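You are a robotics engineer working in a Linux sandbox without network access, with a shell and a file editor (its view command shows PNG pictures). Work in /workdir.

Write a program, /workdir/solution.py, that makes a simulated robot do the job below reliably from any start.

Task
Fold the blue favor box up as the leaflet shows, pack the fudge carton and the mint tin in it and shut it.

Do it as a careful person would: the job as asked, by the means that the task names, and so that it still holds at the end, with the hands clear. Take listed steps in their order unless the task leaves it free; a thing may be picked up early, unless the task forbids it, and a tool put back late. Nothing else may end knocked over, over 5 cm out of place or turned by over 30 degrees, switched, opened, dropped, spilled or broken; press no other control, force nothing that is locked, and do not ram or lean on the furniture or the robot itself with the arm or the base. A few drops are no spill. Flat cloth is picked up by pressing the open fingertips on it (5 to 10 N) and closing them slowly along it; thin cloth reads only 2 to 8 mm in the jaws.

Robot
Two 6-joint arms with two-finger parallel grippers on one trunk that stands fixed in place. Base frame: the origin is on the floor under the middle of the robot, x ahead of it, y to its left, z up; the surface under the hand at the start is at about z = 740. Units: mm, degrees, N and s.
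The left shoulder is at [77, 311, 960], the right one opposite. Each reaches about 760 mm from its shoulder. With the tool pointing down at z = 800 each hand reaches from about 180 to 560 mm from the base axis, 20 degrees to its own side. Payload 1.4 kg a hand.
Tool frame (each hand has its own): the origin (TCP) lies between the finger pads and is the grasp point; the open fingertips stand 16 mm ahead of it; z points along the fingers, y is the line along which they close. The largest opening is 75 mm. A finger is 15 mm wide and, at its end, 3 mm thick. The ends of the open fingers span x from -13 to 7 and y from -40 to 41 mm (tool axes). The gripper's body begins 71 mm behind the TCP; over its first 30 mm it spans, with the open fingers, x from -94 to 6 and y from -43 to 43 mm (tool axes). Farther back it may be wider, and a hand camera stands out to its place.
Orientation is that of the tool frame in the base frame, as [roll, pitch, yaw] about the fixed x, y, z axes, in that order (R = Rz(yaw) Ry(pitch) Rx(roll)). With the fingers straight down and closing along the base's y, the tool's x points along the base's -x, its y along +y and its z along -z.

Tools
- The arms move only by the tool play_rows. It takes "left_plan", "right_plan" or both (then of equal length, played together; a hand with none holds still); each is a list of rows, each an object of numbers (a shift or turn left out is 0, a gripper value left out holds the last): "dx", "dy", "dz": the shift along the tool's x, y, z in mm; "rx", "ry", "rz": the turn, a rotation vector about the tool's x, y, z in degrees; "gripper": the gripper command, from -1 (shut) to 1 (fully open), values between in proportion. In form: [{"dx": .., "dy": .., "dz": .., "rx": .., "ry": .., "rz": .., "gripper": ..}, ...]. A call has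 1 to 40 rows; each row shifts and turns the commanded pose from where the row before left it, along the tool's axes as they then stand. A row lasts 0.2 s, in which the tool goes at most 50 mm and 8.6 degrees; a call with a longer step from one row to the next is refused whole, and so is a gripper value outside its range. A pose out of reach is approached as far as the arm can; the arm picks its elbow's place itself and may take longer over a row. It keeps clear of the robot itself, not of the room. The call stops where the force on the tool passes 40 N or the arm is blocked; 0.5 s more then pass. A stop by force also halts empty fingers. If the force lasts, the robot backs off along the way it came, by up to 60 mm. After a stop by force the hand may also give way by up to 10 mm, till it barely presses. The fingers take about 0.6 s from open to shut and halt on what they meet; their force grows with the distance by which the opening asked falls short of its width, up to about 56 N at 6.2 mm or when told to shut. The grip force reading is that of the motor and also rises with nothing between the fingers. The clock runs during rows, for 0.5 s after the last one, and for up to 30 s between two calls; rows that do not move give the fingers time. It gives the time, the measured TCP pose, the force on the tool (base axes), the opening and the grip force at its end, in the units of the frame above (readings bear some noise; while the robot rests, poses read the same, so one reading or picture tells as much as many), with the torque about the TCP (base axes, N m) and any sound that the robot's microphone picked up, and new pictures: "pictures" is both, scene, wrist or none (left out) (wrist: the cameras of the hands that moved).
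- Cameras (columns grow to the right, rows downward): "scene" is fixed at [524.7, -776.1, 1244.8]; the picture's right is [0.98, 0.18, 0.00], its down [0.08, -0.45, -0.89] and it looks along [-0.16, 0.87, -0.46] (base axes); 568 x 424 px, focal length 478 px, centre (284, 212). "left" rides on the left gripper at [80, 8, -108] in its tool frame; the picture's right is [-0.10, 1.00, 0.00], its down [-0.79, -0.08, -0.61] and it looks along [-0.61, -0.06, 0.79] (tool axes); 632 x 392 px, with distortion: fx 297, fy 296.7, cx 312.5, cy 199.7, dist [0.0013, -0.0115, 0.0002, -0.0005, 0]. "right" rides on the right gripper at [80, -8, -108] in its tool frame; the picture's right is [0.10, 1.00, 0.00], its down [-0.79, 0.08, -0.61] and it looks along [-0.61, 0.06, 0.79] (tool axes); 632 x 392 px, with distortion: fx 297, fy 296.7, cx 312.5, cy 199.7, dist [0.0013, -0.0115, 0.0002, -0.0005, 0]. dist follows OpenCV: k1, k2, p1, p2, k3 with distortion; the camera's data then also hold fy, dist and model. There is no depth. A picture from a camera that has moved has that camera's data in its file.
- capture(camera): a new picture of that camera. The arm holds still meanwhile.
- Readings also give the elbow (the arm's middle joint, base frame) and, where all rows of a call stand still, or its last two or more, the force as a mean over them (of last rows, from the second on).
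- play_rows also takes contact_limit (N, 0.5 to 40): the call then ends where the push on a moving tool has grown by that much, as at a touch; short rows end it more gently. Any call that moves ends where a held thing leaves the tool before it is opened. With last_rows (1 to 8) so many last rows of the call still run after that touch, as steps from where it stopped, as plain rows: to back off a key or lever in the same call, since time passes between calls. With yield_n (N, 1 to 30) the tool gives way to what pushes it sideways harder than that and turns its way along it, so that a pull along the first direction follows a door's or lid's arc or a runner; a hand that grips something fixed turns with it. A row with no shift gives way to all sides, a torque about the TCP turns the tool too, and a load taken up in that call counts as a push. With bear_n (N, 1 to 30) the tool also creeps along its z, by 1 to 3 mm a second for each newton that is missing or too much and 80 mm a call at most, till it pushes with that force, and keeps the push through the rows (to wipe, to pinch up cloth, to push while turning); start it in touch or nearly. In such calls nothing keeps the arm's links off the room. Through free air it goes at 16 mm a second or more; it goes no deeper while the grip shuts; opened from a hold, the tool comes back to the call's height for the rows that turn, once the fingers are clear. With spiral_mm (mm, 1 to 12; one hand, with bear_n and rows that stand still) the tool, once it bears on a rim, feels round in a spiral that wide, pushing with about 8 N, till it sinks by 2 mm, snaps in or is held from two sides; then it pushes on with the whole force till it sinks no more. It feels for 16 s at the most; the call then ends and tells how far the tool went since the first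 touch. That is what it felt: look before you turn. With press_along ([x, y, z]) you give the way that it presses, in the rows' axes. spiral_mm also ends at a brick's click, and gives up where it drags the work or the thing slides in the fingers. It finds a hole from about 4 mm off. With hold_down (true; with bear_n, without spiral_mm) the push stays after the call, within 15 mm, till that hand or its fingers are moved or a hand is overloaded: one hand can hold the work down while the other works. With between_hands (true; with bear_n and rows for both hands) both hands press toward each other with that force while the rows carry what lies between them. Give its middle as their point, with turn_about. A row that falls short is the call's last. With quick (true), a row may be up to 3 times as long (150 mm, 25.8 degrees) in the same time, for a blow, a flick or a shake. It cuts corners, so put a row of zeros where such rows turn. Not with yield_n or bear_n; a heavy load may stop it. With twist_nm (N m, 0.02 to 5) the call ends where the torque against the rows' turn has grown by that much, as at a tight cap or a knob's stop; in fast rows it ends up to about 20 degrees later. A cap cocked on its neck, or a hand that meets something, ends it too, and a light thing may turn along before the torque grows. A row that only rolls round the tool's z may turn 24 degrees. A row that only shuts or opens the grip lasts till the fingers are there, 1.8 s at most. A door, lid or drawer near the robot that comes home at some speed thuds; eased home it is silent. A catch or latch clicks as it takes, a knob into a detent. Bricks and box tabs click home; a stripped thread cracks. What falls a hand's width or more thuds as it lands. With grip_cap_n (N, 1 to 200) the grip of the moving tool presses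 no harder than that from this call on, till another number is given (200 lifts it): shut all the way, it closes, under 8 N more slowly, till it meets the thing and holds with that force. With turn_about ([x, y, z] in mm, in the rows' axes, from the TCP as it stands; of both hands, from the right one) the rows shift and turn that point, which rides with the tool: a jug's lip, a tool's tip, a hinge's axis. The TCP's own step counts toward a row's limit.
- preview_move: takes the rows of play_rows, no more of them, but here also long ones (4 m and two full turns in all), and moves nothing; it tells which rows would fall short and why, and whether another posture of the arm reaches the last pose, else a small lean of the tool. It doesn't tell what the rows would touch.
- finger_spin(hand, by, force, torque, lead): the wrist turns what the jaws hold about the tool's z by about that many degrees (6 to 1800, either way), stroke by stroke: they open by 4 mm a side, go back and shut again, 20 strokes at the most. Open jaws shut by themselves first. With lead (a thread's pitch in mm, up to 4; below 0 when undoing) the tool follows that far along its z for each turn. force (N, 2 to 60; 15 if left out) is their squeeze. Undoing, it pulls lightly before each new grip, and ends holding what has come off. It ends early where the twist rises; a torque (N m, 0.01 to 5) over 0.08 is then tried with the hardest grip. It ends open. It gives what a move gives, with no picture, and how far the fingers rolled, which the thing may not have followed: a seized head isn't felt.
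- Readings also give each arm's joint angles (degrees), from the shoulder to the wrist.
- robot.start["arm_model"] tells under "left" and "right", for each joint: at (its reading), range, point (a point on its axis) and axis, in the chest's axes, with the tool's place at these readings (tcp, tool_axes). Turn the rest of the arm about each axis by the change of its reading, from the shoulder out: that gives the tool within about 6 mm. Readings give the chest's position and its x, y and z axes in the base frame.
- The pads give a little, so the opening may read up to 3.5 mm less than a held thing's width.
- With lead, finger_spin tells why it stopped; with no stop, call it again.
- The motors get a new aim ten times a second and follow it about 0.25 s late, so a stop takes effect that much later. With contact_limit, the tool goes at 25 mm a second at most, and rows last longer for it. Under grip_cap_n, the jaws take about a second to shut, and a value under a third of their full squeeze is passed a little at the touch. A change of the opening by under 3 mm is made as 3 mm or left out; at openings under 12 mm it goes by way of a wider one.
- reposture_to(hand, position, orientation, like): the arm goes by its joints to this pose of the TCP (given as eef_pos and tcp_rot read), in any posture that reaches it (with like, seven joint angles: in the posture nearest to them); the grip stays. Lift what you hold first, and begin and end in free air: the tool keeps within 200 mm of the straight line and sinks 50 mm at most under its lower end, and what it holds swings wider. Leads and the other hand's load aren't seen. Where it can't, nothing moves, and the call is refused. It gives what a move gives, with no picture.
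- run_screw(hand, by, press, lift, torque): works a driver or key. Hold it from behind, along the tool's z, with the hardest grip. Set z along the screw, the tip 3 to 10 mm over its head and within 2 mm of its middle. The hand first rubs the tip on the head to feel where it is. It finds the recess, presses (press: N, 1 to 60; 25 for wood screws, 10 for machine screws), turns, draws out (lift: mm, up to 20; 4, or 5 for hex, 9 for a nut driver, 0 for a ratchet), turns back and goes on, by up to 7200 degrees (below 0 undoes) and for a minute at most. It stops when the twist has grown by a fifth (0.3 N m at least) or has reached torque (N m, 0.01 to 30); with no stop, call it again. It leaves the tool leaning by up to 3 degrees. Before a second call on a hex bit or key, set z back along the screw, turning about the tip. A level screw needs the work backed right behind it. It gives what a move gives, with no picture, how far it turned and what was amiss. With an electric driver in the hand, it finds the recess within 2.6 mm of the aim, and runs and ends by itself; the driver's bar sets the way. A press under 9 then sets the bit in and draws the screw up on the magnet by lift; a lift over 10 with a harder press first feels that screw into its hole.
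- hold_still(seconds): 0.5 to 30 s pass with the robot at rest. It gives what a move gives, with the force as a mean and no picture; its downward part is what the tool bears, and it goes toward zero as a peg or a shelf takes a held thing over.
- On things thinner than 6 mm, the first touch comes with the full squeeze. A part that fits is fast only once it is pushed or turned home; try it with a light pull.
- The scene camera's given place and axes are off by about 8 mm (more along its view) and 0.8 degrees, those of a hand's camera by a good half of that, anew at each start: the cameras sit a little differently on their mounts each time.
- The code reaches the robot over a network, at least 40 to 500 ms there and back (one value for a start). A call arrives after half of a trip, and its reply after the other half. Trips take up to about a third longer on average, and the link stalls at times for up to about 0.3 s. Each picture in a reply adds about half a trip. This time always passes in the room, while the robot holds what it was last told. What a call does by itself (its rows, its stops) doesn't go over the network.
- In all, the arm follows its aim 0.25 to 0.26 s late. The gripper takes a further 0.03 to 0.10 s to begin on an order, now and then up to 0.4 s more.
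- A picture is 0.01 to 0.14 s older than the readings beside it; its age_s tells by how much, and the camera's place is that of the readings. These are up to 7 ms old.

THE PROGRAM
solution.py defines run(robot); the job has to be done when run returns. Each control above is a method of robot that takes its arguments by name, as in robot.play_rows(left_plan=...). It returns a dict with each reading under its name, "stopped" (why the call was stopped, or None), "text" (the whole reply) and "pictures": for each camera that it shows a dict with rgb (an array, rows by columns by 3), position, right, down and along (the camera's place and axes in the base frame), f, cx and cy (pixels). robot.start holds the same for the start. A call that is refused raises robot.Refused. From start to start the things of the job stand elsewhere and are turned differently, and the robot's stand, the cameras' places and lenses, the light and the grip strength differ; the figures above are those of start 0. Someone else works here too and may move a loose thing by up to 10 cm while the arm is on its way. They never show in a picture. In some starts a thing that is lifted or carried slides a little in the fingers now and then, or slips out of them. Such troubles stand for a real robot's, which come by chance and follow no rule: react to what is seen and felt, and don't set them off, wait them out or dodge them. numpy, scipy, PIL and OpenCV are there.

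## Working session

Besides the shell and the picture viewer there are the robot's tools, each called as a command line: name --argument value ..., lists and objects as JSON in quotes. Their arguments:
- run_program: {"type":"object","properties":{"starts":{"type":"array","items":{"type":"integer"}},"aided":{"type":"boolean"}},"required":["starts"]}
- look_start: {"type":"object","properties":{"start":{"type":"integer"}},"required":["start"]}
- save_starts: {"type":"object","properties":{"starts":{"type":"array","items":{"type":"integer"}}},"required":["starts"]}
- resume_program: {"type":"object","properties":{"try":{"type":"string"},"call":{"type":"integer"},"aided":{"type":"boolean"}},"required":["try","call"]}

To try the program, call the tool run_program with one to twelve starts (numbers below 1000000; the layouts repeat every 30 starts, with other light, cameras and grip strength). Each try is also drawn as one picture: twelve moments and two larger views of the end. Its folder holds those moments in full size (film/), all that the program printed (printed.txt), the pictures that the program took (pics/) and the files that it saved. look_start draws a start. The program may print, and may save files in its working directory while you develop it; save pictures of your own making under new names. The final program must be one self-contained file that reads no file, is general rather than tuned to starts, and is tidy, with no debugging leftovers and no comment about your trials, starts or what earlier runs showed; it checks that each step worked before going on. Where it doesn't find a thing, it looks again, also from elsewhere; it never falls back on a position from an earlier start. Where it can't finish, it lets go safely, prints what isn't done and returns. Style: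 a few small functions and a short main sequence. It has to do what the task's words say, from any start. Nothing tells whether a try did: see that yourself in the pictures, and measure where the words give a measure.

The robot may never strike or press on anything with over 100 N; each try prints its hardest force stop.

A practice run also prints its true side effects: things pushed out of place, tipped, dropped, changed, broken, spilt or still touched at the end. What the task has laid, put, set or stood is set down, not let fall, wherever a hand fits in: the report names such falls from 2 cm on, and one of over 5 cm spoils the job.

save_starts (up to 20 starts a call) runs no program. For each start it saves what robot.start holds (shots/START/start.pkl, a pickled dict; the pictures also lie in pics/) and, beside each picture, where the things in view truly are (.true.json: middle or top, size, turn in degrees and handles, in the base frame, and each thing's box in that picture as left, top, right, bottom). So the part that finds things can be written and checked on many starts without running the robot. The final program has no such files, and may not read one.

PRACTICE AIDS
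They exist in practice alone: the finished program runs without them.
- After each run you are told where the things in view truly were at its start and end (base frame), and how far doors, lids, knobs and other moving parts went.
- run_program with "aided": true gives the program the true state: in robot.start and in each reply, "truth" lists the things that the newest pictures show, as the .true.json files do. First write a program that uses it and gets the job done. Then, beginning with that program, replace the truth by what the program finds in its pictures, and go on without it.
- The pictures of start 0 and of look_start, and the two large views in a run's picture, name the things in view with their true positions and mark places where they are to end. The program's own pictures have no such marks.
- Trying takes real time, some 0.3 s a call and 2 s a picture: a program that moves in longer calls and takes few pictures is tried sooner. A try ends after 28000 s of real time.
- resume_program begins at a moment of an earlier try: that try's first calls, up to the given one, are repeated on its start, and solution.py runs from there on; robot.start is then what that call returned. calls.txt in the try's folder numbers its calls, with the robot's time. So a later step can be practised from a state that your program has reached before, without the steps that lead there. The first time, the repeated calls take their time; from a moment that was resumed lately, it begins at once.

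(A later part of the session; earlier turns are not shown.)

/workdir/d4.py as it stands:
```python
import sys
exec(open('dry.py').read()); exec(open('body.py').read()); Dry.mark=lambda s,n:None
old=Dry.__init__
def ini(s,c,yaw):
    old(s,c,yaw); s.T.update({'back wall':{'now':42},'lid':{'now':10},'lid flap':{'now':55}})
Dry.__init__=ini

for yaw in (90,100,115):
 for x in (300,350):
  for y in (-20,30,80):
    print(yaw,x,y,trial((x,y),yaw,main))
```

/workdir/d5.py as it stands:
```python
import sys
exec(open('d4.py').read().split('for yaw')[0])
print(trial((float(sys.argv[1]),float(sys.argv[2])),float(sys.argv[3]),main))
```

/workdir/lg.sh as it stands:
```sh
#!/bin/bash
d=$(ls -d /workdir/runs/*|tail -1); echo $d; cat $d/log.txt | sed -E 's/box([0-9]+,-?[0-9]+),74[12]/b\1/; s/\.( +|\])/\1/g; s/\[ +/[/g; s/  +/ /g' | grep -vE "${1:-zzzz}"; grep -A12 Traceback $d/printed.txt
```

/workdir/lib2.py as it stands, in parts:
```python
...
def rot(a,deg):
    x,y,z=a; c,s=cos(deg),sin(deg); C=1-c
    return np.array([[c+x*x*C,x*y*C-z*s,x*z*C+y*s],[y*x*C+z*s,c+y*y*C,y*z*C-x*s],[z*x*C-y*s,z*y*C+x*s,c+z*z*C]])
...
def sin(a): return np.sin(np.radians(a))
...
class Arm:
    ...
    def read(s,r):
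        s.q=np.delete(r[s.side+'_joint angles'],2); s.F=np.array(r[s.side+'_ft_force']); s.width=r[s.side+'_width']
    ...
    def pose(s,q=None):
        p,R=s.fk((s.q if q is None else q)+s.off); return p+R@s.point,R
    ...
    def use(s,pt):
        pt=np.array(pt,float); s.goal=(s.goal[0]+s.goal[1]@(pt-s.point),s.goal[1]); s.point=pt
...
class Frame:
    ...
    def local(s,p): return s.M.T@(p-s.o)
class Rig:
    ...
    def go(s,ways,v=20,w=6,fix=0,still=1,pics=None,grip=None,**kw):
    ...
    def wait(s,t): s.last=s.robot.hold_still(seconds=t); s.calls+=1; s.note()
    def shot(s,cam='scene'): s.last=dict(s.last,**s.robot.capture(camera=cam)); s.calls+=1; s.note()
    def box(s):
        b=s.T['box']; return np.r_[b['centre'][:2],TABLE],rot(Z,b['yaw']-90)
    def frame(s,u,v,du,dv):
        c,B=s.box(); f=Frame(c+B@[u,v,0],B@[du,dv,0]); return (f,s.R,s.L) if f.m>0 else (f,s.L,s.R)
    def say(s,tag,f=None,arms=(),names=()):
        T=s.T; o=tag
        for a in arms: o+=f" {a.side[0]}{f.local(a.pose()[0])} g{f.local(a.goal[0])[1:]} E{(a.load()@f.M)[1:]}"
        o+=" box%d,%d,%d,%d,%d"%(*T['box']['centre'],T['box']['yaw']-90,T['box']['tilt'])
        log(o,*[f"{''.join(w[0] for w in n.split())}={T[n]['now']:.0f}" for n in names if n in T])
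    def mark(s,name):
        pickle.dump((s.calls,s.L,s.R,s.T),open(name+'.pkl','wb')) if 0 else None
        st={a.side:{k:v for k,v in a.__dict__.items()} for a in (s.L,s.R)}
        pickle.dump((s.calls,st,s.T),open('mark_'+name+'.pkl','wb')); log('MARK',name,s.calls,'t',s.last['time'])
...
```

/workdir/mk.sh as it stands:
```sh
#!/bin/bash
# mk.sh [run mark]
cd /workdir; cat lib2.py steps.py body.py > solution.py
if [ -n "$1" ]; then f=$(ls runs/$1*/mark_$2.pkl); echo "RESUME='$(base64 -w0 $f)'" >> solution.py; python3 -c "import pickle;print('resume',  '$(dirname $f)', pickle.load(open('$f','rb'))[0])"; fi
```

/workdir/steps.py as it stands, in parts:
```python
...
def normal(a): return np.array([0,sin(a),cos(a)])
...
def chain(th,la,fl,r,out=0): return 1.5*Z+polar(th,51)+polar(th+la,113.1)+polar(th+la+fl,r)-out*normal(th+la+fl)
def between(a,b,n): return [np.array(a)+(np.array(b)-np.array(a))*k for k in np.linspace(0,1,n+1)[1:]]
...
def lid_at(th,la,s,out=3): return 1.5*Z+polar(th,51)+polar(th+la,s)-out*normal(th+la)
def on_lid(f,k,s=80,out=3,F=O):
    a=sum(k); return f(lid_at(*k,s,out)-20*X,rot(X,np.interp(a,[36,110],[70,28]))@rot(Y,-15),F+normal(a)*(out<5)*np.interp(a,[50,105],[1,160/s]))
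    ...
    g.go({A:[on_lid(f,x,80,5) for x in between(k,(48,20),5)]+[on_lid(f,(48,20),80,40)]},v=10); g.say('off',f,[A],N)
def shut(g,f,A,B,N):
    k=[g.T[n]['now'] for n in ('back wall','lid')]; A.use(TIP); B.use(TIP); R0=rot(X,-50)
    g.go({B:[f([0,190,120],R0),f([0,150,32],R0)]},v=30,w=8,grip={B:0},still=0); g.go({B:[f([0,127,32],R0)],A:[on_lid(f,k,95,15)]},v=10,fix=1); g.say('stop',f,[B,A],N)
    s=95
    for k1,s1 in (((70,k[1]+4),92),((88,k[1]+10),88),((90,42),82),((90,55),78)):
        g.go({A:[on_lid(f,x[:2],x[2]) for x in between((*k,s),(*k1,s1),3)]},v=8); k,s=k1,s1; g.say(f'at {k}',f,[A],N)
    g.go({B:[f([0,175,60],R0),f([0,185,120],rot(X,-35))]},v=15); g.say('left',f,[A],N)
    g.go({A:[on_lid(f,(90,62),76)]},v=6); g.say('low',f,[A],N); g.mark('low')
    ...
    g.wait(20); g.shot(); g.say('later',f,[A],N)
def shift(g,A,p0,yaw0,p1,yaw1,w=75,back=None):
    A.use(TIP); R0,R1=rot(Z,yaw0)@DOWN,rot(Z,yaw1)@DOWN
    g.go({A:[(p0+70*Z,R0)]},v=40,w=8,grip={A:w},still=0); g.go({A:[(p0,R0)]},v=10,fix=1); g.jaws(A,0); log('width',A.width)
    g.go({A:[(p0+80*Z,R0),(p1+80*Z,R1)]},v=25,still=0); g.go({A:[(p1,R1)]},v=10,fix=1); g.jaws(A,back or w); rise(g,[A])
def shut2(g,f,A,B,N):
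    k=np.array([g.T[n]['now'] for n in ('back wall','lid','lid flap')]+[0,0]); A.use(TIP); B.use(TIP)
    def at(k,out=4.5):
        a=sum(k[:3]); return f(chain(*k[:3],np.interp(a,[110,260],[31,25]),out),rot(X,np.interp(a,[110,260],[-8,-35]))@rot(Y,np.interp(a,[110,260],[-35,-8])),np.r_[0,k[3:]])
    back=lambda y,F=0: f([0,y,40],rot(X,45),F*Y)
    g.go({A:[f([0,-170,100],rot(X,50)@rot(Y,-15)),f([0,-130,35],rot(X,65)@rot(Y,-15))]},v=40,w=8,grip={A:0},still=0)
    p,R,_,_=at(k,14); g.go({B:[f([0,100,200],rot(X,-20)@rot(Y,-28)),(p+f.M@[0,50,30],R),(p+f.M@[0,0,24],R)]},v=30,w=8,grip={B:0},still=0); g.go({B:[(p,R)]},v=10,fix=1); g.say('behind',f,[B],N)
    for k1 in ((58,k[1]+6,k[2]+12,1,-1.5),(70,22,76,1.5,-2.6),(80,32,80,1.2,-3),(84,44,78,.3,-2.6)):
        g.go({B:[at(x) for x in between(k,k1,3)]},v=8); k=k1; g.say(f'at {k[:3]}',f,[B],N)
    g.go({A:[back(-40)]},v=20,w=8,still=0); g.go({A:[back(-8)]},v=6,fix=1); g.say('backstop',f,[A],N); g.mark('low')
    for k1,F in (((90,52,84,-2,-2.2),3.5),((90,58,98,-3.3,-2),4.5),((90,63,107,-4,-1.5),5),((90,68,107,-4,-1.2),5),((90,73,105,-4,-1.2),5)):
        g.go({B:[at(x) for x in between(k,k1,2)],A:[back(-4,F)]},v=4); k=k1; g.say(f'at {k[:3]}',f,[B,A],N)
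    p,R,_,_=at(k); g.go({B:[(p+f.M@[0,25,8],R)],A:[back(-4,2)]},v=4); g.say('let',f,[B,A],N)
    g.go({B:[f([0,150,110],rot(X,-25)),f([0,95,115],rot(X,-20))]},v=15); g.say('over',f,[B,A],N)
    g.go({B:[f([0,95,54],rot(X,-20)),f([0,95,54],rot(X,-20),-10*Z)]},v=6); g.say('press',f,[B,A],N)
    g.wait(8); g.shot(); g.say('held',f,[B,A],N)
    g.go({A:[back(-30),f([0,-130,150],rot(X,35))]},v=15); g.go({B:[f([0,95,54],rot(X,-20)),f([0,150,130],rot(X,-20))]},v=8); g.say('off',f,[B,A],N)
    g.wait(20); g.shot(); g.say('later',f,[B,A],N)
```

resume_program --try "runs/057_start0" --call 309 --aided true

```text
start 0: the program ran to its end; ended at 761 s after 25 calls; force stops 0; side effects: none; picture: runs/058_start0/film.png
truly, at the start (base frame, mm): blue favor box middle [403.0, -22.0, 741.0], turned 106.0 degrees; fudge carton middle [449.0, 230.0, 749.0], turned -125.0 degrees; blue favor box inside top [401.0, -22.0, 743.0], turned 106.0 degrees; mint tin middle [407.0, -253.0, 749.0], turned -165.0 degrees; blue favor box left lid wing middle [264.0, -165.0, 741.0], turned to 0.0 degrees (shut 90.0, open 0.0); blue favor box left back ear middle [349.0, -153.0, 741.0], turned to 0.0 degrees (shut 90.0, open 0.0); blue favor box lid middle [240.0, -67.0, 741.0], turned to -0.0 degrees (shut 90.0, open 0.0); blue favor box back wall middle [319.0, -45.0, 741.0], turned to -0.0 degrees (shut 90.0, open 0.0); blue favor box left side middle [433.0, -130.0, 741.0], turned to -0.0 degrees (shut 90.0, open 0.0); blue favor box lid flap middle [165.0, -88.0, 741.0], turned to -0.0 degrees (shut 90.0, open 0.0); blue favor box right lid wing middle [210.0, 29.0, 741.0], turned to 0.0 degrees (shut 90.0, open 0.0); blue favor box left front ear middle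 [517.0, -106.0, 741.0], turned to -0.0 degrees (shut 90.0, open 0.0); blue favor box right back ear middle [289.0, 63.0, 741.0], turned to 0.0 degrees (shut 90.0, open 0.0); blue favor box front wall middle [487.0, 1.0, 741.0], turned to -0.0 degrees (shut 90.0, open 0.0); blue favor box right side middle [373.0, 86.0, 741.0], turned to -0.0 degrees (shut 90.0, open 0.0); blue favor box wall top middle [515.0, 9.0, 741.0], turned to -0.0 degrees (shut 90.0, open 0.0)
truly, at the end (base frame, mm): blue favor box middle [360.0, 335.0, 780.0], turned 173.0 degrees; fudge carton middle [441.0, 348.0, 749.0], turned 174.0 degrees; blue favor box inside top [360.0, 333.0, 780.0], turned 173.0 degrees; blue favor box lid flap middle [333.0, 115.0, 772.0], turned to 52.9 degrees (shut 90.0, open 0.0); blue favor box lid middle [341.0, 181.0, 748.0], turned to 6.4 degrees (shut 90.0, open 0.0); blue favor box right lid wing middle [261.0, 191.0, 767.0], turned to 94.5 degrees (shut 90.0, open 0.0); blue favor box left lid wing middle [420.0, 171.0, 767.0], turned to 96.1 degrees (shut 90.0, open 0.0); blue favor box back wall middle [351.0, 262.0, 741.0], turned to 38.9 degrees (shut 90.0, open 0.0); blue favor box right back ear middle [295.0, 280.0, 762.0], turned to 86.1 degrees (shut 90.0, open 0.0); blue favor box left back ear middle [410.0, 266.0, 763.0], turned to 86.4 degrees (shut 90.0, open 0.0); blue favor box wall top middle [362.0, 348.0, 857.0], turned to 85.2 degrees (shut 90.0, open 0.0); blue favor box right side middle [272.0, 330.0, 800.0], turned to 90.0 degrees (shut 90.0, open 0.0); blue favor box left side middle [445.0, 308.0, 800.0], turned to 89.0 degrees (shut 90.0, open 0.0); blue favor box inner wall middle [364.0, 361.0, 835.0], turned to 93.9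 degrees (shut 90.0, open 0.0); blue favor box front wall middle [364.0, 367.0, 839.0], turned to 89.5 degrees (shut 90.0, open 0.0); blue favor box right front ear middle [307.0, 372.0, 837.0], turned to 89.6 degrees (shut 90.0, open 0.0)
truly, parts that move: blue favor box left lid wing turns from 90 (shut) to 0 (open) degrees: 0 at the start, 0 to 96.2 on the way, 96.1 at the end; blue favor box left back ear turns from 90 (shut) to 0 (open) degrees: 0 at the start, 0 to 90.1 on the way, 86.4 at the end; blue favor box lid turns from 90 (shut) to 0 (open) degrees: -0 at the start, -0 to 23.6 on the way, 6.4 at the end; blue favor box back wall turns from 90 (shut) to 0 (open) degrees: -0 at the start, -0.1 to 90.5 on the way, 38.9 at the end; blue favor box left side turns from 90 (shut) to 0 (open) degrees: -0 at the start, -0 to 91.3 on the way, 89 at the end; blue favor box lid flap turns from 90 (shut) to 0 (open) degrees: -0 at the start, -0 to 75.2 on the way, 52.9 at the end; blue favor box right lid wing turns from 90 (shut) to 0 (open) degrees: 0 at the start, 0 to 94.6 on the way, 94.5 at the end; blue favor box left front ear turns from 90 (shut) to 0 (open) degrees: -0 at the start, -0 to -0 on the way, -0 at the end
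```

```bash
cd /workdir && ./lg.sh
```

```text
/workdir/runs/058_start0
behind l[-1 -97 160] g[-98 168] E[1 1] b341,32,-261,0 bw=47 l=10 lf=55
at (58, np.float64(16.3), np.float64(66.5)) l[-3 -27 165] g[-37 176] E[0 -0] b337,89,-264,0 bw=49 l=11 lf=56
at (70, 22, 76) l[-6 30 158] g[14 173] E[-0 -1] b334,149,-267,0 bw=49 l=11 lf=56
at (80, 32, 80) l[-5 73 145] g[62 155] E[-0 -2] b335,196,-270,0 bw=49 l=12 lf=61
at (84, 44, 78) l[-5 95 128] g[91 133] E[1 0] b341,239,87,0 bw=40 l=12 lf=75
backstop r[2 -7 42] g[-8 40] E[-0 0] b341,239,87,0 bw=40 l=12 lf=75
MARK low 320 t 706.9
at (90, 52, 84) l[-2 107 103] g[111 106] E[1 1] r[3 3 42] g[-4 40] E[-0 2] box356,305,755,84,13 bw=38 l=10 lf=60
at (90, 58, 98) l[-0 104 91] g[110 91] E[-2 -2] r[3 5 43] g[-4 40] E[-0 2] box355,317,761,86,19 bw=38 l=10 lf=56
at (90, 63, 107) l[1 101 81] g[110 80] E[-1 -1] r[3 7 43] g[-4 40] E[-0 2] box354,320,765,86,23 bw=38 l=9 lf=55
at (90, 68, 107) l[3 100 73] g[112 70] E[-1 -1] r[3 7 43] g[-4 40] E[-0 2] box354,322,768,87,26 bw=38 l=9 lf=55
at (90, 73, 105) l[3 101 65] g[114 61] E[-1 -1] r[3 7 43] g[-4 40] E[-0 2] box353,316,779,87,38 bw=39 l=9 lf=54
let l[2 137 68] g[139 69] E[-0 -1] r[4 5 43] g[-4 40] E[-2 1] box353,316,780,87,39 bw=39 l=9 lf=54
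over l[2 94 116] g[95 115] E[-0 -1] r[4 5 43] g[-4 40] E[-2 1] box353,316,780,87,39 bw=39 l=9 lf=54
press l[-11 117 28] g[95 54] E[1 1] r[4 5 43] g[-4 40] E[-2 1] box359,331,787,83,43 bw=39 l=6 lf=54
held l[-11 118 27] g[95 54] E[1 1] r[4 5 42] g[-4 40] E[-2 1] box360,332,788,83,43 bw=39 l=6 lf=54
off l[2 150 128] g[150 130] E[-0 -1] r[2 -131 154] g[-130 150] E[2 -3] box360,335,780,83,39 bw=39 l=6 lf=53
later l[4 148 131] g[150 130] E[-1 -2] r[4 -132 157] g[-130 150] E[2 -3] box360,335,780,83,39 bw=39 l=6 lf=53
end box360,335,780,83,39 bw=39 l=6 lf=53
```

```bash
cd /workdir
python3 - <<'E'
s=open('steps.py').read()
a=s.index('def shut('); b=s.index('def shift')
s=s[:a]+'''LEVEL=rot(X,-68)
def shut(g,f,A,B,N):
    k=[g.T[n]['now'] for n in ('back wall','lid')]; A.use(TIP); B.use(TIP)
    g.go({B:[f([0,170,110],LEVEL),f([0,104,75],LEVEL)]},v=30,w=8,grip={B:0},still=0); g.go({B:[f([0,104,62],LEVEL)],A:[on_lid(f,k,80,20)]},v=10,fix=1); g.say('above',f,[B,A],N)
    g.go({B:[f([0,104,56],LEVEL,-6*Z),f([0,104,56],LEVEL,[0,-5,-14])]},v=5); g.say('hold',f,[B],N)
    for k1 in ((70,k[1]+4),(88,k[1]+10),(90,35),(90,55)):
        g.go({A:[on_lid(f,x) for x in between(k,k1,3)]},v=8); k=k1; g.say(f'at {k}',f,[A],N)
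    g.go({A:[on_lid(f,k)]},fix=1); g.say('fixed',f,[A],N)
    g.go({B:[f([0,104,56],LEVEL,-5*Z),f([0,106,64],LEVEL),f([0,165,70],LEVEL)]},v=8); g.say('left',f,[B,A],N)
    g.go({B:[f([0,165,115],LEVEL)],A:[on_lid(f,(90,62))]},v=6); g.say('low',f,[A],N); g.mark('low')
def tuck(g,f,A,B,N):
    top=lambda k,out=3,F=O: on_lid(f,k,80,out,F)
    flap=lambda k,out=3,F=0: f(chain(*k,26,out)+20*X,LEVEL,F*normal(sum(k)))
    g.go({B:[flap((90,62,55),18)]},v=15,fix=1); g.say('near',f,[B],N)
    for fl,F in ((65,1),(80,2.5),(95,4),(107,4.5)):
        g.go({B:[flap((90,62,fl),3,F)],A:[top((90,62),3,Y*F*.7)]},v=4); g.say(f'flap {fl}',f,[B,A],N)
    for la,fl in ((68,107),(73,105)):
        g.go({B:[flap((90,la,fl),3,F)],A:[top((90,la),3,Y*F*.7)]},v=3); g.say(f'in {la}',f,[B,A],N)
    g.go({B:[f([0,150,70],LEVEL),f([0,190,100],LEVEL)],A:[top((90,73))]},v=8); g.say('let',f,[B,A],N)
    for la,F in ((80,2),(90,5),(90,10)): g.go({A:[top((90,la),3,np.array([0,1,-F]))]},v=4,still=3); g.say(f'press {la}',f,[A],N)
    g.wait(8); g.shot(); g.say('held',f,[A],N)
    g.go({A:[top((90,90)),top((90,90),70)]},v=6); g.say('off',f,[A],N)
    g.wait(20); g.shot(); g.say('later',f,[A],N)
'''+s[b:s.index('def shut2')]
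open('steps.py','w').write(s)
E
cat > body.py <<'E'
def main(g):
    N=['back wall','lid','lid flap']
    f,W,H=g.frame(-61.5,0,1,0); shut(g,f,W,H,N); tuck(g,f,W,H,N); g.say('end',None,[],N)
E
python3 d5.py 341 32 99; ./mk.sh 057 set
```

```text
((20, 'left', 5, 'in 73'), (29, 'flap 95'))
resume runs/057_start0 309
```

resume_program --try "runs/057_start0" --call 309 --aided true

```text
start 0: the program ran to its end; ended at 762 s after 29 calls; force stops 0; side effects: fv box lid is still touched; picture: runs/059_start0/film.png
truly, at the start (base frame, mm): blue favor box middle [403.0, -22.0, 741.0], turned 106.0 degrees; fudge carton middle [449.0, 230.0, 749.0], turned -125.0 degrees; blue favor box inside top [401.0, -22.0, 743.0], turned 106.0 degrees; mint tin middle [407.0, -253.0, 749.0], turned -165.0 degrees; blue favor box left lid wing middle [264.0, -165.0, 741.0], turned to 0.0 degrees (shut 90.0, open 0.0); blue favor box left back ear middle [349.0, -153.0, 741.0], turned to 0.0 degrees (shut 90.0, open 0.0); blue favor box lid middle [240.0, -67.0, 741.0], turned to -0.0 degrees (shut 90.0, open 0.0); blue favor box back wall middle [319.0, -45.0, 741.0], turned to -0.0 degrees (shut 90.0, open 0.0); blue favor box left side middle [433.0, -130.0, 741.0], turned to -0.0 degrees (shut 90.0, open 0.0); blue favor box lid flap middle [165.0, -88.0, 741.0], turned to -0.0 degrees (shut 90.0, open 0.0); blue favor box right lid wing middle [210.0, 29.0, 741.0], turned to 0.0 degrees (shut 90.0, open 0.0); blue favor box left front ear middle [517.0, -106.0, 741.0], turned to -0.0 degrees (shut 90.0, open 0.0); blue favor box right back ear middle [289.0, 63.0, 741.0], turned to 0.0 degrees (shut 90.0, open 0.0); blue favor box front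 wall middle [487.0, 1.0, 741.0], turned to -0.0 degrees (shut 90.0, open 0.0); blue favor box right side middle [373.0, 86.0, 741.0], turned to -0.0 degrees (shut 90.0, open 0.0); blue favor box wall top middle [515.0, 9.0, 741.0], turned to -0.0 degrees (shut 90.0, open 0.0)
truly, at the end (base frame, mm): blue favor box middle [336.0, 42.0, 741.0], turned 168.0 degrees; fudge carton middle [424.0, 273.0, 749.0], turned 177.0 degrees; blue favor box inside top [336.0, 40.0, 743.0], turned 168.0 degrees; blue favor box lid flap middle [341.0, 65.0, 883.0], turned to 17.7 degrees (shut 90.0, open 0.0); blue favor box lid middle [329.0, 9.0, 832.0], turned to 57.1 degrees (shut 90.0, open 0.0); blue favor box right lid wing middle [253.0, 41.0, 821.0], turned to 94.5 degrees (shut 90.0, open 0.0); blue favor box wall top middle [348.0, 99.0, 793.0], turned to 88.6 degrees (shut 90.0, open 0.0); blue favor box front wall middle [349.0, 102.0, 767.0], turned to 89.4 degrees (shut 90.0, open 0.0); blue favor box left lid wing middle [410.0, 7.0, 821.0], turned to 96.0 degrees (shut 90.0, open 0.0); blue favor box inner wall middle [347.0, 95.0, 768.0], turned to 90.6 degrees (shut 90.0, open 0.0); blue favor box back wall middle [322.0, -24.0, 766.0], turned to 76.8 degrees (shut 90.0, open 0.0); blue favor box right back ear middle [267.0, -3.0, 767.0], turned to 88.8 degrees (shut 90.0, open 0.0); blue favor box left back ear middle [381.0, -28.0, 767.0], turned to 88.6 degrees (shut 90.0, open 0.0); blue favor box left side middle [421.0, 24.0, 767.0], turned to 89.2 degrees (shut 90.0, open 0.0)
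truly, parts that move: blue favor box left lid wing turns from 90 (shut) to 0 (open) degrees: 0 at the start, 0 to 96.2 on the way, 96 at the end; blue favor box left back ear turns from 90 (shut) to 0 (open) degrees: 0 at the start, 0 to 90 on the way, 88.6 at the end; blue favor box lid turns from 90 (shut) to 0 (open) degrees: -0 at the start, -0 to 88.3 on the way, 57.1 at the end; blue favor box back wall turns from 90 (shut) to 0 (open) degrees: -0 at the start, -0 to 90.5 on the way, 76.8 at the end; blue favor box left side turns from 90 (shut) to 0 (open) degrees: -0 at the start, -0 to 89.2 on the way, 89.2 at the end; blue favor box lid flap turns from 90 (shut) to 0 (open) degrees: -0 at the start, -0 to 65.9 on the way, 17.7 at the end; blue favor box right lid wing turns from 90 (shut) to 0 (open) degrees: 0 at the start, 0 to 94.5 on the way, 94.5 at the end; blue favor box left front ear turns from 90 (shut) to 0 (open) degrees: -0 at the start, -0 to -0 on the way, -0 at the end
```

```bash
cd /workdir && ./lg.sh
```

```text
/workdir/runs/059_start0
above l[1 104 65] g[104 62] E[-0 -0] r[-14 -94 99] g[-95 95] E[-1 -1] b341,32,-261,0 bw=47 l=10 lf=54
hold l[1 104 48] g[104 56] E[-4 -12] b341,31,-261,0 bw=47 l=10 lf=54
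at (70, 14.3) r[-13 -26 138] g[-28 129] E[3 -3] b341,31,-261,0 bw=73 l=12 lf=54
at (88, 20.3) r[-13 22 138] g[20 129] E[5 -6] b342,31,-261,0 bw=90 l=16 lf=54
at (90, 35) r[-15 41 125] g[43 120] E[4 -4] b342,31,-261,0 bw=90 l=30 lf=54
at (90, 55) r[-15 62 108] g[64 101] E[4 -6] b342,31,-261,0 bw=90 l=49 lf=54
fixed r[-16 66 102] g[64 101] E[-0 -0] b342,31,-261,0 bw=90 l=54 lf=54
left l[6 165 70] g[165 70] E[-0 -1] r[-17 67 102] g[64 101] E[-1 0] b341,31,-261,0 bw=90 l=54 lf=54
low r[-17 70 95] g[69 93] E[0 -1] b341,31,-261,0 bw=90 l=60 lf=54
MARK low 321 t 709.0
near l[23 132 109] g[131 110] E[-0 -0] b341,31,-261,0 bw=90 l=60 lf=54
flap 65 l[21 124 90] g[122 92] E[-3 -1] r[-18 72 91] g[69 93] E[-0 1] b340,30,-262,0 bw=90 l=63 lf=58
flap 80 l[21 119 83] g[118 87] E[-3 -1] r[-20 74 91] g[69 93] E[-1 3] b339,26,-264,0 bw=90 l=65 lf=65
flap 95 l[21 111 81] g[113 83] E[-2 -0] r[-21 74 90] g[69 93] E[-0 3] b337,20,-268,0 bw=90 l=67 lf=66
flap 107 l[21 106 80] g[108 81] E[-3 0] r[-20 75 90] g[69 93] E[0 3] b336,17,90,0 bw=90 l=68 lf=65
in 68 l[24 106 74] g[110 69] E[-2 -0] r[-19 79 86] g[73 85] E[1 2] b335,15,88,0 bw=90 l=72 lf=63
in 73 l[24 107 66] g[112 60] E[-0 -0] r[-20 84 81] g[76 79] E[-0 2] b334,14,87,0 bw=90 l=75 lf=62
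let l[2 190 100] g[190 100] E[-1 -0] r[-19 82 79] g[76 79] E[-3 2] b334,14,87,0 bw=90 l=76 lf=55
press 80 r[-21 81 67] g[78 69] E[-1 -0] b334,14,87,0 bw=90 l=83 lf=48
press 90 r[-22 82 60] g[80 56] E[0 -6] b334,14,87,0 bw=90 l=87 lf=19
press 90 r[-23 81 56] g[80 56] E[-0 -10] b334,14,87,0 bw=90 l=88 lf=3
held r[-22 82 56] g[80 56] E[-0 -10] b334,14,87,0 bw=90 l=88 lf=2
off r[-15 82 132] g[80 122] E[-1 1] b336,38,79,0 bw=78 l=58 lf=18
later r[-13 83 136] g[80 122] E[-0 -0] b336,42,78,0 bw=77 l=57 lf=18
end b336,42,78,0 bw=77 l=57 lf=18
```

```bash
cd /workdir
python3 - <<'E'
s=open('steps.py').read()
a=s.index('def tuck('); b=s.index('def shift')
s=s[:a]+'''def tuck(g,f,A,B,N):
    flap=lambda k,out=3,F=0: f(chain(*k,27,out),LEVEL,F*normal(sum(k)))
    back=lambda y,F=0,z=40: f([0,y,z],rot(X,40)@rot(Y,-10),F*Y)
    g.go({B:[flap((90,61,55),18)]},v=15,fix=1); g.say('near',f,[B],N)
    g.go({B:[flap((90,61,64),3,1)]},v=4); g.say('on',f,[B,A],N)
    g.go({A:[on_lid(f,(90,61),70,18),back(-25,0,85),back(-25)]},v=12,still=0); g.say('round',f,[B,A],N); g.go({A:[back(-4)]},v=5,fix=1); g.say('stop',f,[B,A],N)
    for la,fl,F in ((61,80,2.3),(61,95,3.8),(62,107,4.5),(68,107,4.5),(73,105,4.3),(76,104,4.3)):
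        g.go({B:[flap((90,la,fl),3,F)],A:[back(-4,F+.5)]},v=4); g.say(f'flap {la} {fl}',f,[B,A],N)
    g.go({B:[f([0,116,62],LEVEL),f([0,150,70],LEVEL)],A:[back(-4,1),back(-4,1)]},v=6); g.say('let',f,[B,A],N)
    R=rot(X,-35); g.go({B:[f([0,150,115],R),f([0,95,115],R)]},v=15); g.say('over',f,[B,A],N)
    g.go({B:[f([0,95,57],R,-2*Z)]},v=6); g.say('down',f,[B,A],N); g.go({B:[f([0,95,57],R,-10*Z)]},v=6); g.say('press',f,[B,A],N)
    g.wait(8); g.shot(); g.say('held',f,[B,A],N)
    g.go({A:[back(-30),back(-130,0,150)]},v=15); g.go({B:[f([0,95,57],R),f([0,150,130],R)]},v=8); g.say('off',f,[B,A],N)
    g.wait(20); g.shot(); g.say('later',f,[B,A],N)
'''+s[b:]
open('steps.py','w').write(s)
E
cat > body.py <<'E'
def main(g):
    N=['back wall','lid','lid flap']
    f,W,H=g.frame(-61.5,0,1,0); tuck(g,f,W,H,N); g.say('end',None,[],N)
E
python3 d5.py 341 32 99; ./mk.sh 059 low
```

```text
((22, 'left', 5, 'flap 76 104'), (61, 'on'))
resume runs/059_start0 321
```

resume_program --try "runs/059_start0" --call 321 --aided true

```text
start 0: the program ran to its end; ended at 773 s after 22 calls; force stops 0; side effects: none; picture: runs/060_start0/film.png
truly, at the start (base frame, mm): blue favor box middle [403.0, -22.0, 741.0], turned 106.0 degrees; fudge carton middle [449.0, 230.0, 749.0], turned -125.0 degrees; blue favor box inside top [401.0, -22.0, 743.0], turned 106.0 degrees; mint tin middle [407.0, -253.0, 749.0], turned -165.0 degrees; blue favor box left lid wing middle [264.0, -165.0, 741.0], turned to 0.0 degrees (shut 90.0, open 0.0); blue favor box left back ear middle [349.0, -153.0, 741.0], turned to 0.0 degrees (shut 90.0, open 0.0); blue favor box lid middle [240.0, -67.0, 741.0], turned to -0.0 degrees (shut 90.0, open 0.0); blue favor box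 back wall middle [319.0, -45.0, 741.0], turned to -0.0 degrees (shut 90.0, open 0.0); blue favor box left side middle [433.0, -130.0, 741.0], turned to -0.0 degrees (shut 90.0, open 0.0); blue favor box lid flap middle [165.0, -88.0, 741.0], turned to -0.0 degrees (shut 90.0, open 0.0); blue favor box right lid wing middle [210.0, 29.0, 741.0], turned to 0.0 degrees (shut 90.0, open 0.0); blue favor box left front ear middle [517.0, -106.0, 741.0], turned to -0.0 degrees (shut 90.0, open 0.0); blue favor box right back ear middle [289.0, 63.0, 741.0], turned to 0.0 degrees (shut 90.0, open 0.0); blue favor box front wall middle [487.0, 1.0, 741.0], turned to -0.0 degrees (shut 90.0, open 0.0); blue favor box right side middle [373.0, 86.0, 741.0], turned to -0.0 degrees (shut 90.0, open 0.0); blue favor box wall top middle [515.0, 9.0, 741.0], turned to -0.0 degrees (shut 90.0, open 0.0)
truly, at the end (base frame, mm): blue favor box middle [340.0, 67.0, 741.0], turned -171.0 degrees; fudge carton middle [424.0, 273.0, 749.0], turned 177.0 degrees; blue favor box inside top [340.0, 66.0, 743.0], turned -171.0 degrees; blue favor box wall top middle [331.0, 125.0, 793.0], turned to 88.6 degrees (shut 90.0, open 0.0); blue favor box inner wall middle [332.0, 121.0, 768.0], turned to 90.6 degrees (shut 90.0, open 0.0); blue favor box front wall middle [330.0, 128.0, 767.0], turned to 89.4 degrees (shut 90.0, open 0.0); blue favor box lid flap middle [355.0, -23.0, 906.0], turned to 56.6 degrees (shut 90.0, open 0.0); blue favor box lid middle [356.0, -33.0, 837.0], turned to 33.3 degrees (shut 90.0, open 0.0); blue favor box left side middle [426.0, 81.0, 767.0], turned to 89.2 degrees (shut 90.0, open 0.0); blue favor box left lid wing middle [432.0, -2.0, 842.0], turned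 to 96.1 degrees (shut 90.0, open 0.0); blue favor box right back ear middle [292.0, -1.0, 767.0], turned to 87.1 degrees (shut 90.0, open 0.0); blue favor box left back ear middle [407.0, 18.0, 767.0], turned to 87.2 degrees (shut 90.0, open 0.0); blue favor box back wall middle [353.0, -10.0, 761.0], turned to 49.9 degrees (shut 90.0, open 0.0)
truly, parts that move: blue favor box left lid wing turns from 90 (shut) to 0 (open) degrees: 0 at the start, 0 to 96.2 on the way, 96.1 at the end; blue favor box left back ear turns from 90 (shut) to 0 (open) degrees: 0 at the start, 0 to 90 on the way, 87.2 at the end; blue favor box lid turns from 90 (shut) to 0 (open) degrees: -0 at the start, -0 to 61.8 on the way, 33.3 at the end; blue favor box back wall turns from 90 (shut) to 0 (open) degrees: -0 at the start, -0 to 90.5 on the way, 49.9 at the end; blue favor box left side turns from 90 (shut) to 0 (open) degrees: -0 at the start, -0 to 89.2 on the way, 89.2 at the end; blue favor box lid flap turns from 90 (shut) to 0 (open) degrees: -0 at the start, -0 to 100.1 on the way, 56.6 at the end; blue favor box right lid wing turns from 90 (shut) to 0 (open) degrees: 0 at the start, 0 to 94.5 on the way, 94.5 at the end; blue favor box left front ear turns from 90 (shut) to 0 (open) degrees: -0 at the start, -0 to -0 on the way, -0 at the end
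```

```bash
cd /workdir && ./lg.sh
```

```text
/workdir/runs/060_start0
near l[1 132 109] g[131 112] E[-1 -0] b341,31,-261,0 bw=90 l=60 lf=54
on l[2 125 92] g[123 94] E[-3 -1] r[-17 72 93] g[70 93] E[-0 -0] b341,30,-262,0 bw=90 l=62 lf=60
round l[1 124 92] g[123 94] E[-2 -1] r[3 -25 41] g[-25 40] E[1 -2] b341,30,-262,0 bw=90 l=62 lf=60
stop l[1 124 92] g[123 94] E[-2 -1] r[2 -5 38] g[-4 40] E[0 -0] b341,30,-262,0 bw=90 l=62 lf=60
flap 61 80 l[2 119 87] g[118 88] E[-3 -1] r[2 -3 39] g[-4 40] E[2 1] b341,30,-261,0 bw=90 l=62 lf=74
flap 61 95 l[1 113 83] g[113 84] E[-4 -1] r[2 -2 39] g[-4 40] E[3 1] b342,30,-261,0 bw=90 l=61 lf=89
flap 62 107 l[1 108 82] g[108 80] E[-4 -1] r[4 -2 39] g[-4 40] E[3 1] b342,32,-261,0 bw=87 l=59 lf=100
flap 68 107 l[5 107 74] g[110 68] E[-3 -1] r[6 3 44] g[-4 40] E[3 -1] box341,60,744,-261,3 bw=54 l=33 lf=57
flap 73 105 l[4 108 65] g[112 59] E[-3 -0] r[7 3 45] g[-4 40] E[3 -1] b340,67,-261,0 bw=53 l=33 lf=57
flap 76 104 l[4 108 59] g[113 53] E[-2 -0] r[8 4 45] g[-4 40] E[3 -1] b340,67,-261,0 bw=53 l=33 lf=57
let l[4 152 71] g[150 70] E[-4 -0] r[10 1 44] g[-4 40] E[0 -2] b340,67,-261,0 bw=52 l=33 lf=57
over l[-0 95 117] g[95 115] E[-0 -0] r[9 1 43] g[-4 40] E[0 -2] b340,67,-261,0 bw=51 l=33 lf=57
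down l[-1 99 53] g[95 57] E[0 0] r[9 1 43] g[-4 40] E[0 -2] b340,67,-261,0 bw=51 l=33 lf=57
press l[-6 117 30] g[95 57] E[2 1] r[11 0 44] g[-4 40] E[1 -2] b340,67,-261,0 bw=51 l=33 lf=57
held l[-7 117 30] g[95 57] E[2 2] r[10 0 43] g[-4 40] E[1 -2] b340,67,-261,0 bw=51 l=33 lf=57
off l[-0 150 130] g[150 130] E[1 1] r[3 -132 153] g[-130 150] E[2 -3] b340,67,-261,0 bw=50 l=33 lf=57
later l[3 150 133] g[150 130] E[-1 -1] r[5 -132 156] g[-130 150] E[2 -3] b340,67,-261,0 bw=50 l=33 lf=57
end b340,67,-261,0 bw=50 l=33 lf=57
```

```bash
cd /workdir && python3 - <<'E'
s=open('steps.py').read()
s=s.replace("back=lambda y,F=0,z=40: f([0,y,z],rot(X,40)@rot(Y,-10),F*Y)","back=lambda y,F=0,z=38: f([0,y-4,z],rot(Y,-12),[0,F,-.7*F])")
s=s.replace("back(-4,F+.5)","back(-4,F+1.5)").replace("back(-4,1),back(-4,1)","back(-4,3),back(-4,2)").replace("back(-130,0,150)","back(-60,0,120)")
s=s.replace("back(-25,0,85),back(-25)]","back(-22,0,85),back(-22)]")
open('steps.py','w').write(s)
E
python3 d5.py 341 32 99; ./mk.sh 059 low
```

```text
((22, 'left', 5, 'flap 76 104'), (33, 'let'))
resume runs/059_start0 321
```

resume_program --try "runs/059_start0" --call 321 --aided true

```text
start 0: the program ran to its end; ended at 772 s after 22 calls; force stops 0; side effects: none; picture: runs/061_start0/film.png
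truly, at the start (base frame, mm): blue favor box middle [403.0, -22.0, 741.0], turned 106.0 degrees; fudge carton middle [449.0, 230.0, 749.0], turned -125.0 degrees; blue favor box inside top [401.0, -22.0, 743.0], turned 106.0 degrees; mint tin middle [407.0, -253.0, 749.0], turned -165.0 degrees; blue favor box left lid wing middle [264.0, -165.0, 741.0], turned to 0.0 degrees (shut 90.0, open 0.0); blue favor box left back ear middle [349.0, -153.0, 741.0], turned to 0.0 degrees (shut 90.0, open 0.0); blue favor box lid middle [240.0, -67.0, 741.0], turned to -0.0 degrees (shut 90.0, open 0.0); blue favor box back wall middle [319.0, -45.0, 741.0], turned to -0.0 degrees (shut 90.0, open 0.0); blue favor box left side middle [433.0, -130.0, 741.0], turned to -0.0 degrees (shut 90.0, open 0.0); blue favor box lid flap middle [165.0, -88.0, 741.0], turned to -0.0 degrees (shut 90.0, open 0.0); blue favor box right lid wing middle [210.0, 29.0, 741.0], turned to 0.0 degrees (shut 90.0, open 0.0); blue favor box left front ear middle [517.0, -106.0, 741.0], turned to -0.0 degrees (shut 90.0, open 0.0); blue favor box right back ear middle [289.0, 63.0, 741.0], turned to 0.0 degrees (shut 90.0, open 0.0); blue favor box front wall middle [487.0, 1.0, 741.0], turned to -0.0 degrees (shut 90.0, open 0.0); blue favor box right side middle [373.0, 86.0, 741.0], turned to -0.0 degrees (shut 90.0, open 0.0); blue favor box wall top middle [515.0, 9.0, 741.0], turned to -0.0 degrees (shut 90.0, open 0.0)
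truly, at the end (base frame, mm): blue favor box middle [335.0, 77.0, 741.0], turned -171.0 degrees; fudge carton middle [424.0, 273.0, 749.0], turned 177.0 degrees; blue favor box inside top [335.0, 75.0, 743.0], turned -171.0 degrees; blue favor box lid middle [350.0, -21.0, 837.0], turned to 35.0 degrees (shut 90.0, open 0.0); blue favor box lid flap middle [349.0, -10.0, 907.0], turned to 55.6 degrees (shut 90.0, open 0.0); blue favor box wall top middle [326.0, 135.0, 793.0], turned to 88.6 degrees (shut 90.0, open 0.0); blue favor box front wall middle [325.0, 138.0, 767.0], turned to 89.4 degrees (shut 90.0, open 0.0); blue favor box right lid wing middle [268.0, -16.0, 841.0], turned to 94.5 degrees (shut 90.0, open 0.0); blue favor box left lid wing middle [427.0, 9.0, 842.0], turned to 96.1 degrees (shut 90.0, open 0.0); blue favor box back wall middle [347.0, 0.0, 761.0], turned to 50.0 degrees (shut 90.0, open 0.0); blue favor box left side middle [421.0, 91.0, 767.0], turned to 89.2 degrees (shut 90.0, open 0.0); blue favor box right back ear middle [287.0, 9.0, 767.0], turned to 87.1 degrees (shut 90.0, open 0.0); blue favor box left back ear middle [402.0, 27.0, 767.0], turned to 87.3 degrees (shut 90.0, open 0.0); leaflet middle [789.0, 63.0, 873.0], turned -73.0 degrees
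truly, parts that move: blue favor box left lid wing turns from 90 (shut) to 0 (open) degrees: 0 at the start, 0 to 96.2 on the way, 96.1 at the end; blue favor box left back ear turns from 90 (shut) to 0 (open) degrees: 0 at the start, 0 to 90 on the way, 87.3 at the end; blue favor box lid turns from 90 (shut) to 0 (open) degrees: -0 at the start, -0 to 62.7 on the way, 35 at the end; blue favor box back wall turns from 90 (shut) to 0 (open) degrees: -0 at the start, -0 to 90.5 on the way, 50 at the end; blue favor box left side turns from 90 (shut) to 0 (open) degrees: -0 at the start, -0 to 89.2 on the way, 89.2 at the end; blue favor box lid flap turns from 90 (shut) to 0 (open) degrees: -0 at the start, -0 to 92.1 on the way, 55.6 at the end; blue favor box right lid wing turns from 90 (shut) to 0 (open) degrees: 0 at the start, 0 to 94.5 on the way, 94.5 at the end; blue favor box left front ear turns from 90 (shut) to 0 (open) degrees: -0 at the start, -0 to -0 on the way, -0 at the end
```

```bash
cd /workdir && ./lg.sh
```

```text
/workdir/runs/061_start0
near l[1 132 109] g[131 112] E[-1 -0] b341,31,-261,0 bw=90 l=60 lf=54
on l[2 125 92] g[123 94] E[-3 -1] r[-17 72 93] g[70 93] E[-0 -0] b341,30,-262,0 bw=90 l=62 lf=60
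round l[1 124 92] g[123 94] E[-2 -1] r[3 -28 42] g[-26 38] E[1 -4] b341,30,-262,0 bw=90 l=62 lf=60
stop l[1 124 92] g[123 94] E[-2 -1] r[3 -11 37] g[-8 38] E[0 0] b341,29,-262,0 bw=90 l=62 lf=60
flap 61 80 l[-0 118 87] g[118 88] E[-2 -1] r[1 -6 36] g[-8 38] E[3 -2] b340,25,-262,0 bw=90 l=63 lf=66
flap 61 95 l[-0 113 84] g[113 84] E[-4 -1] r[1 -5 36] g[-8 38] E[5 -3] b341,25,-262,0 bw=90 l=61 lf=80
flap 62 107 l[-1 107 82] g[108 80] E[-4 -1] r[1 -5 36] g[-8 38] E[5 -3] b341,25,-262,0 bw=90 l=61 lf=92
flap 68 107 l[4 107 74] g[110 68] E[-4 -1] r[1 4 35] g[-8 38] E[4 -3] b336,66,-263,0 bw=65 l=40 lf=56
flap 73 105 l[4 109 65] g[112 59] E[-3 0] r[2 6 35] g[-8 38] E[4 -3] b335,73,-262,0 bw=62 l=40 lf=56
flap 76 104 l[5 109 60] g[113 53] E[-3 1] r[2 6 35] g[-8 38] E[3 -3] b335,74,-262,0 bw=62 l=39 lf=56
let l[4 152 71] g[150 70] E[-4 -1] r[4 1 35] g[-8 38] E[1 -0] b335,75,-261,0 bw=61 l=39 lf=56
over l[0 96 116] g[95 115] E[-1 -1] r[4 0 35] g[-8 38] E[1 -0] b335,76,-261,0 bw=61 l=39 lf=56
down l[-2 99 53] g[95 57] E[1 0] r[5 0 35] g[-8 38] E[1 -0] b335,76,-261,0 bw=61 l=39 lf=56
press l[-5 116 32] g[95 57] E[2 0] r[5 0 35] g[-8 38] E[1 -0] b335,77,-261,0 bw=60 l=39 lf=56
held l[-7 117 29] g[95 57] E[2 1] r[5 1 35] g[-8 38] E[1 -0] b335,77,-261,0 bw=60 l=39 lf=56
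off l[1 149 131] g[150 130] E[-0 -1] r[4 -65 124] g[-64 120] E[1 -2] b335,77,-261,0 bw=50 l=35 lf=56
later l[3 149 134] g[150 130] E[-1 -2] r[6 -64 128] g[-64 120] E[1 -4] b335,77,-261,0 bw=50 l=35 lf=56
end b335,77,-261,0 bw=50 l=35 lf=56
```

```bash
cd /workdir
python3 - <<'E'
s=open('steps.py').read()
a=s.index('def tuck('); b=s.index('def shift')
s=s[:a]+'''def tuck(g,f,A,B,N):
    B.use(TIP)
    def at(p,t,w,F=O): return f(p-rot(X,-t)@Y*w/2,rot(X,-t)@rot(Y,-5),F,w)
    def flap(la,fl,F=0,up=0):
        p=chain(90,la,fl,27,1.5); e=90-la; gap=(lid_at(90,la,0,1.5)-p)@normal(90+la)
        return at(p+up*Z,30,np.clip(-gap/sin(30+e)-2,28,45),F*normal(90+la+fl)-Z)
    def lid(la,t,w,F=0): return at(lid_at(90,la,88,1.5)+rot(X,-t)@Y*(w+2),t,w,-F*Z)
    back=lambda y,F=0,z=38: f([0,y,z],rot(Y,-12),[0,F,-.7*F])
    def tell(tag):
        p,R=B.pose(); d=R@f.S@Y*B.width/2; g.say(f'{tag} w{B.width:.0f} {f.local(p+d)[1:]} {f.local(p-d)[1:]}',f,[B,A],N)
    g.go({B:[flap(61,58,0,20)]},v=15,fix=1); tell('near')
    g.go({B:[flap(61,66,1)]},v=4); tell('on')
    g.go({A:[on_lid(f,(90,61),65,18),back(-22,0,85),back(-22)]},v=12,still=0); tell('round'); g.go({A:[back(-3)]},v=5,fix=1); tell('stop')
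    for la,fl,F in ((61,80,2.3),(61,95,3.8),(62,107,4.5),(68,107,4.5),(73,105,4.3)):
        g.go({B:[flap(la,fl,F)],A:[back(-3,F+1.5)]},v=4); tell(f'flap {la} {fl}')
    g.go({B:[lid(74,22,48,1),lid(75,15,64,2)],A:[back(-3,3),back(-3,2)]},v=3); tell('let')
    for la,F in ((82,3),(90,4),(90,10)): g.go({B:[lid(la,15,64,F)]},v=5); tell(f'press {la}')
    g.wait(8); g.shot(); tell('held')
    g.go({A:[back(-30),back(-60,0,120)]},v=15); g.go({B:[lid(90,15,64),f([0,150,130],rot(X,-30))]},v=8); tell('off')
    g.wait(20); g.shot(); tell('later')
'''+s[b:]
open('steps.py','w').write(s)
E
python3 d5.py 341 32 99; ./mk.sh 059 low
```

```text
((34, 'right', 4, 'on w75 [142.  81.] [ 77. 118.]'), (14, 'flap 61 95 w75 [130.  72.] [ 65. 110.]'))
resume runs/059_start0 321
```

```bash
cd /workdir && python3 - <<'E'
s=open('steps.py').read()
s=s.replace("    g.go({B:[flap(61,58,0,20)]},v=15,fix=1); tell('near')","    g.go({A:[on_lid(f,(90,60),52)]},v=5); tell('slid')\n    g.go({B:[f([0,165,140],rot(X,-40)),flap(61,58,0,20)]},v=15,fix=1); tell('near')")
s=s.replace("on_lid(f,(90,61),65,18)","on_lid(f,(90,61),40,18)").replace("f([0,y,z],rot(Y,-12),","f([0,y,z],rot(X,8)@rot(Y,-12),")
open('steps.py','w').write(s)
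E
python3 d5.py 341 32 99; ./mk.sh 059 low
```

```text
((33, 'right', 4, ''), (28, 'flap 61 95 w75 [130.  72.] [ 65. 110.]'))
resume runs/059_start0 321
```

resume_program --try "runs/059_start0" --call 321 --aided true

```text
start 0: the program ran to its end; ended at 771 s after 22 calls; force stops 0; side effects: none; picture: runs/062_start0/film.png
truly, at the start (base frame, mm): blue favor box middle [403.0, -22.0, 741.0], turned 106.0 degrees; fudge carton middle [449.0, 230.0, 749.0], turned -125.0 degrees; blue favor box inside top [401.0, -22.0, 743.0], turned 106.0 degrees; mint tin middle [407.0, -253.0, 749.0], turned -165.0 degrees; blue favor box left lid wing middle [264.0, -165.0, 741.0], turned to 0.0 degrees (shut 90.0, open 0.0); blue favor box left back ear middle [349.0, -153.0, 741.0], turned to 0.0 degrees (shut 90.0, open 0.0); blue favor box lid middle [240.0, -67.0, 741.0], turned to -0.0 degrees (shut 90.0, open 0.0); blue favor box back wall middle [319.0, -45.0, 741.0], turned to -0.0 degrees (shut 90.0, open 0.0); blue favor box left side middle [433.0, -130.0, 741.0], turned to -0.0 degrees (shut 90.0, open 0.0); blue favor box lid flap middle [165.0, -88.0, 741.0], turned to -0.0 degrees (shut 90.0, open 0.0); blue favor box right lid wing middle [210.0, 29.0, 741.0], turned to 0.0 degrees (shut 90.0, open 0.0); blue favor box left front ear middle [517.0, -106.0, 741.0], turned to -0.0 degrees (shut 90.0, open 0.0); blue favor box right back ear middle [289.0, 63.0, 741.0], turned to 0.0 degrees (shut 90.0, open 0.0); blue favor box front wall middle [487.0, 1.0, 741.0], turned to -0.0 degrees (shut 90.0, open 0.0); blue favor box right side middle [373.0, 86.0, 741.0], turned to -0.0 degrees (shut 90.0, open 0.0); blue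 favor box wall top middle [515.0, 9.0, 741.0], turned to -0.0 degrees (shut 90.0, open 0.0)
truly, at the end (base frame, mm): blue favor box middle [350.0, 8.0, 741.0], turned -172.0 degrees; fudge carton middle [424.0, 273.0, 749.0], turned 177.0 degrees; blue favor box lid flap middle [360.0, -68.0, 904.0], turned to 58.5 degrees (shut 90.0, open 0.0); blue favor box lid middle [363.0, -86.0, 837.0], turned to 40.8 degrees (shut 90.0, open 0.0); blue favor box left lid wing middle [440.0, -56.0, 840.0], turned to 95.5 degrees (shut 90.0, open 0.0); blue favor box wall top middle [342.0, 66.0, 793.0], turned to 88.6 degrees (shut 90.0, open 0.0); blue favor box back wall middle [361.0, -70.0, 761.0], turned to 49.5 degrees (shut 90.0, open 0.0); blue favor box front wall middle [341.0, 69.0, 767.0], turned to 89.4 degrees (shut 90.0, open 0.0); blue favor box left back ear middle [416.0, -43.0, 767.0], turned to 87.3 degrees (shut 90.0, open 0.0); blue favor box inner wall middle [342.0, 62.0, 768.0], turned to 90.6 degrees (shut 90.0, open 0.0); blue favor box right back ear middle [301.0, -60.0, 767.0], turned to 87.1 degrees (shut 90.0, open 0.0); blue favor box left side middle [436.0, 20.0, 767.0], turned to 89.2 degrees (shut 90.0, open 0.0); leaflet middle [789.0, 63.0, 873.0], turned -73.0 degrees
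truly, parts that move: blue favor box left lid wing turns from 90 (shut) to 0 (open) degrees: 0 at the start, 0 to 96.2 on the way, 95.5 at the end; blue favor box left back ear turns from 90 (shut) to 0 (open) degrees: 0 at the start, 0 to 90 on the way, 87.3 at the end; blue favor box lid turns from 90 (shut) to 0 (open) degrees: -0 at the start, -0 to 74 on the way, 40.8 at the end; blue favor box back wall turns from 90 (shut) to 0 (open) degrees: -0 at the start, -0 to 90.5 on the way, 49.5 at the end; blue favor box left side turns from 90 (shut) to 0 (open) degrees: -0 at the start, -0 to 89.2 on the way, 89.2 at the end; blue favor box lid flap turns from 90 (shut) to 0 (open) degrees: -0 at the start, -0 to 99.4 on the way, 58.5 at the end; blue favor box right lid wing turns from 90 (shut) to 0 (open) degrees: 0 at the start, 0 to 94.5 on the way, 94.1 at the end; blue favor box left front ear turns from 90 (shut) to 0 (open) degrees: -0 at the start, -0 to -0 on the way, -0 at the end
```

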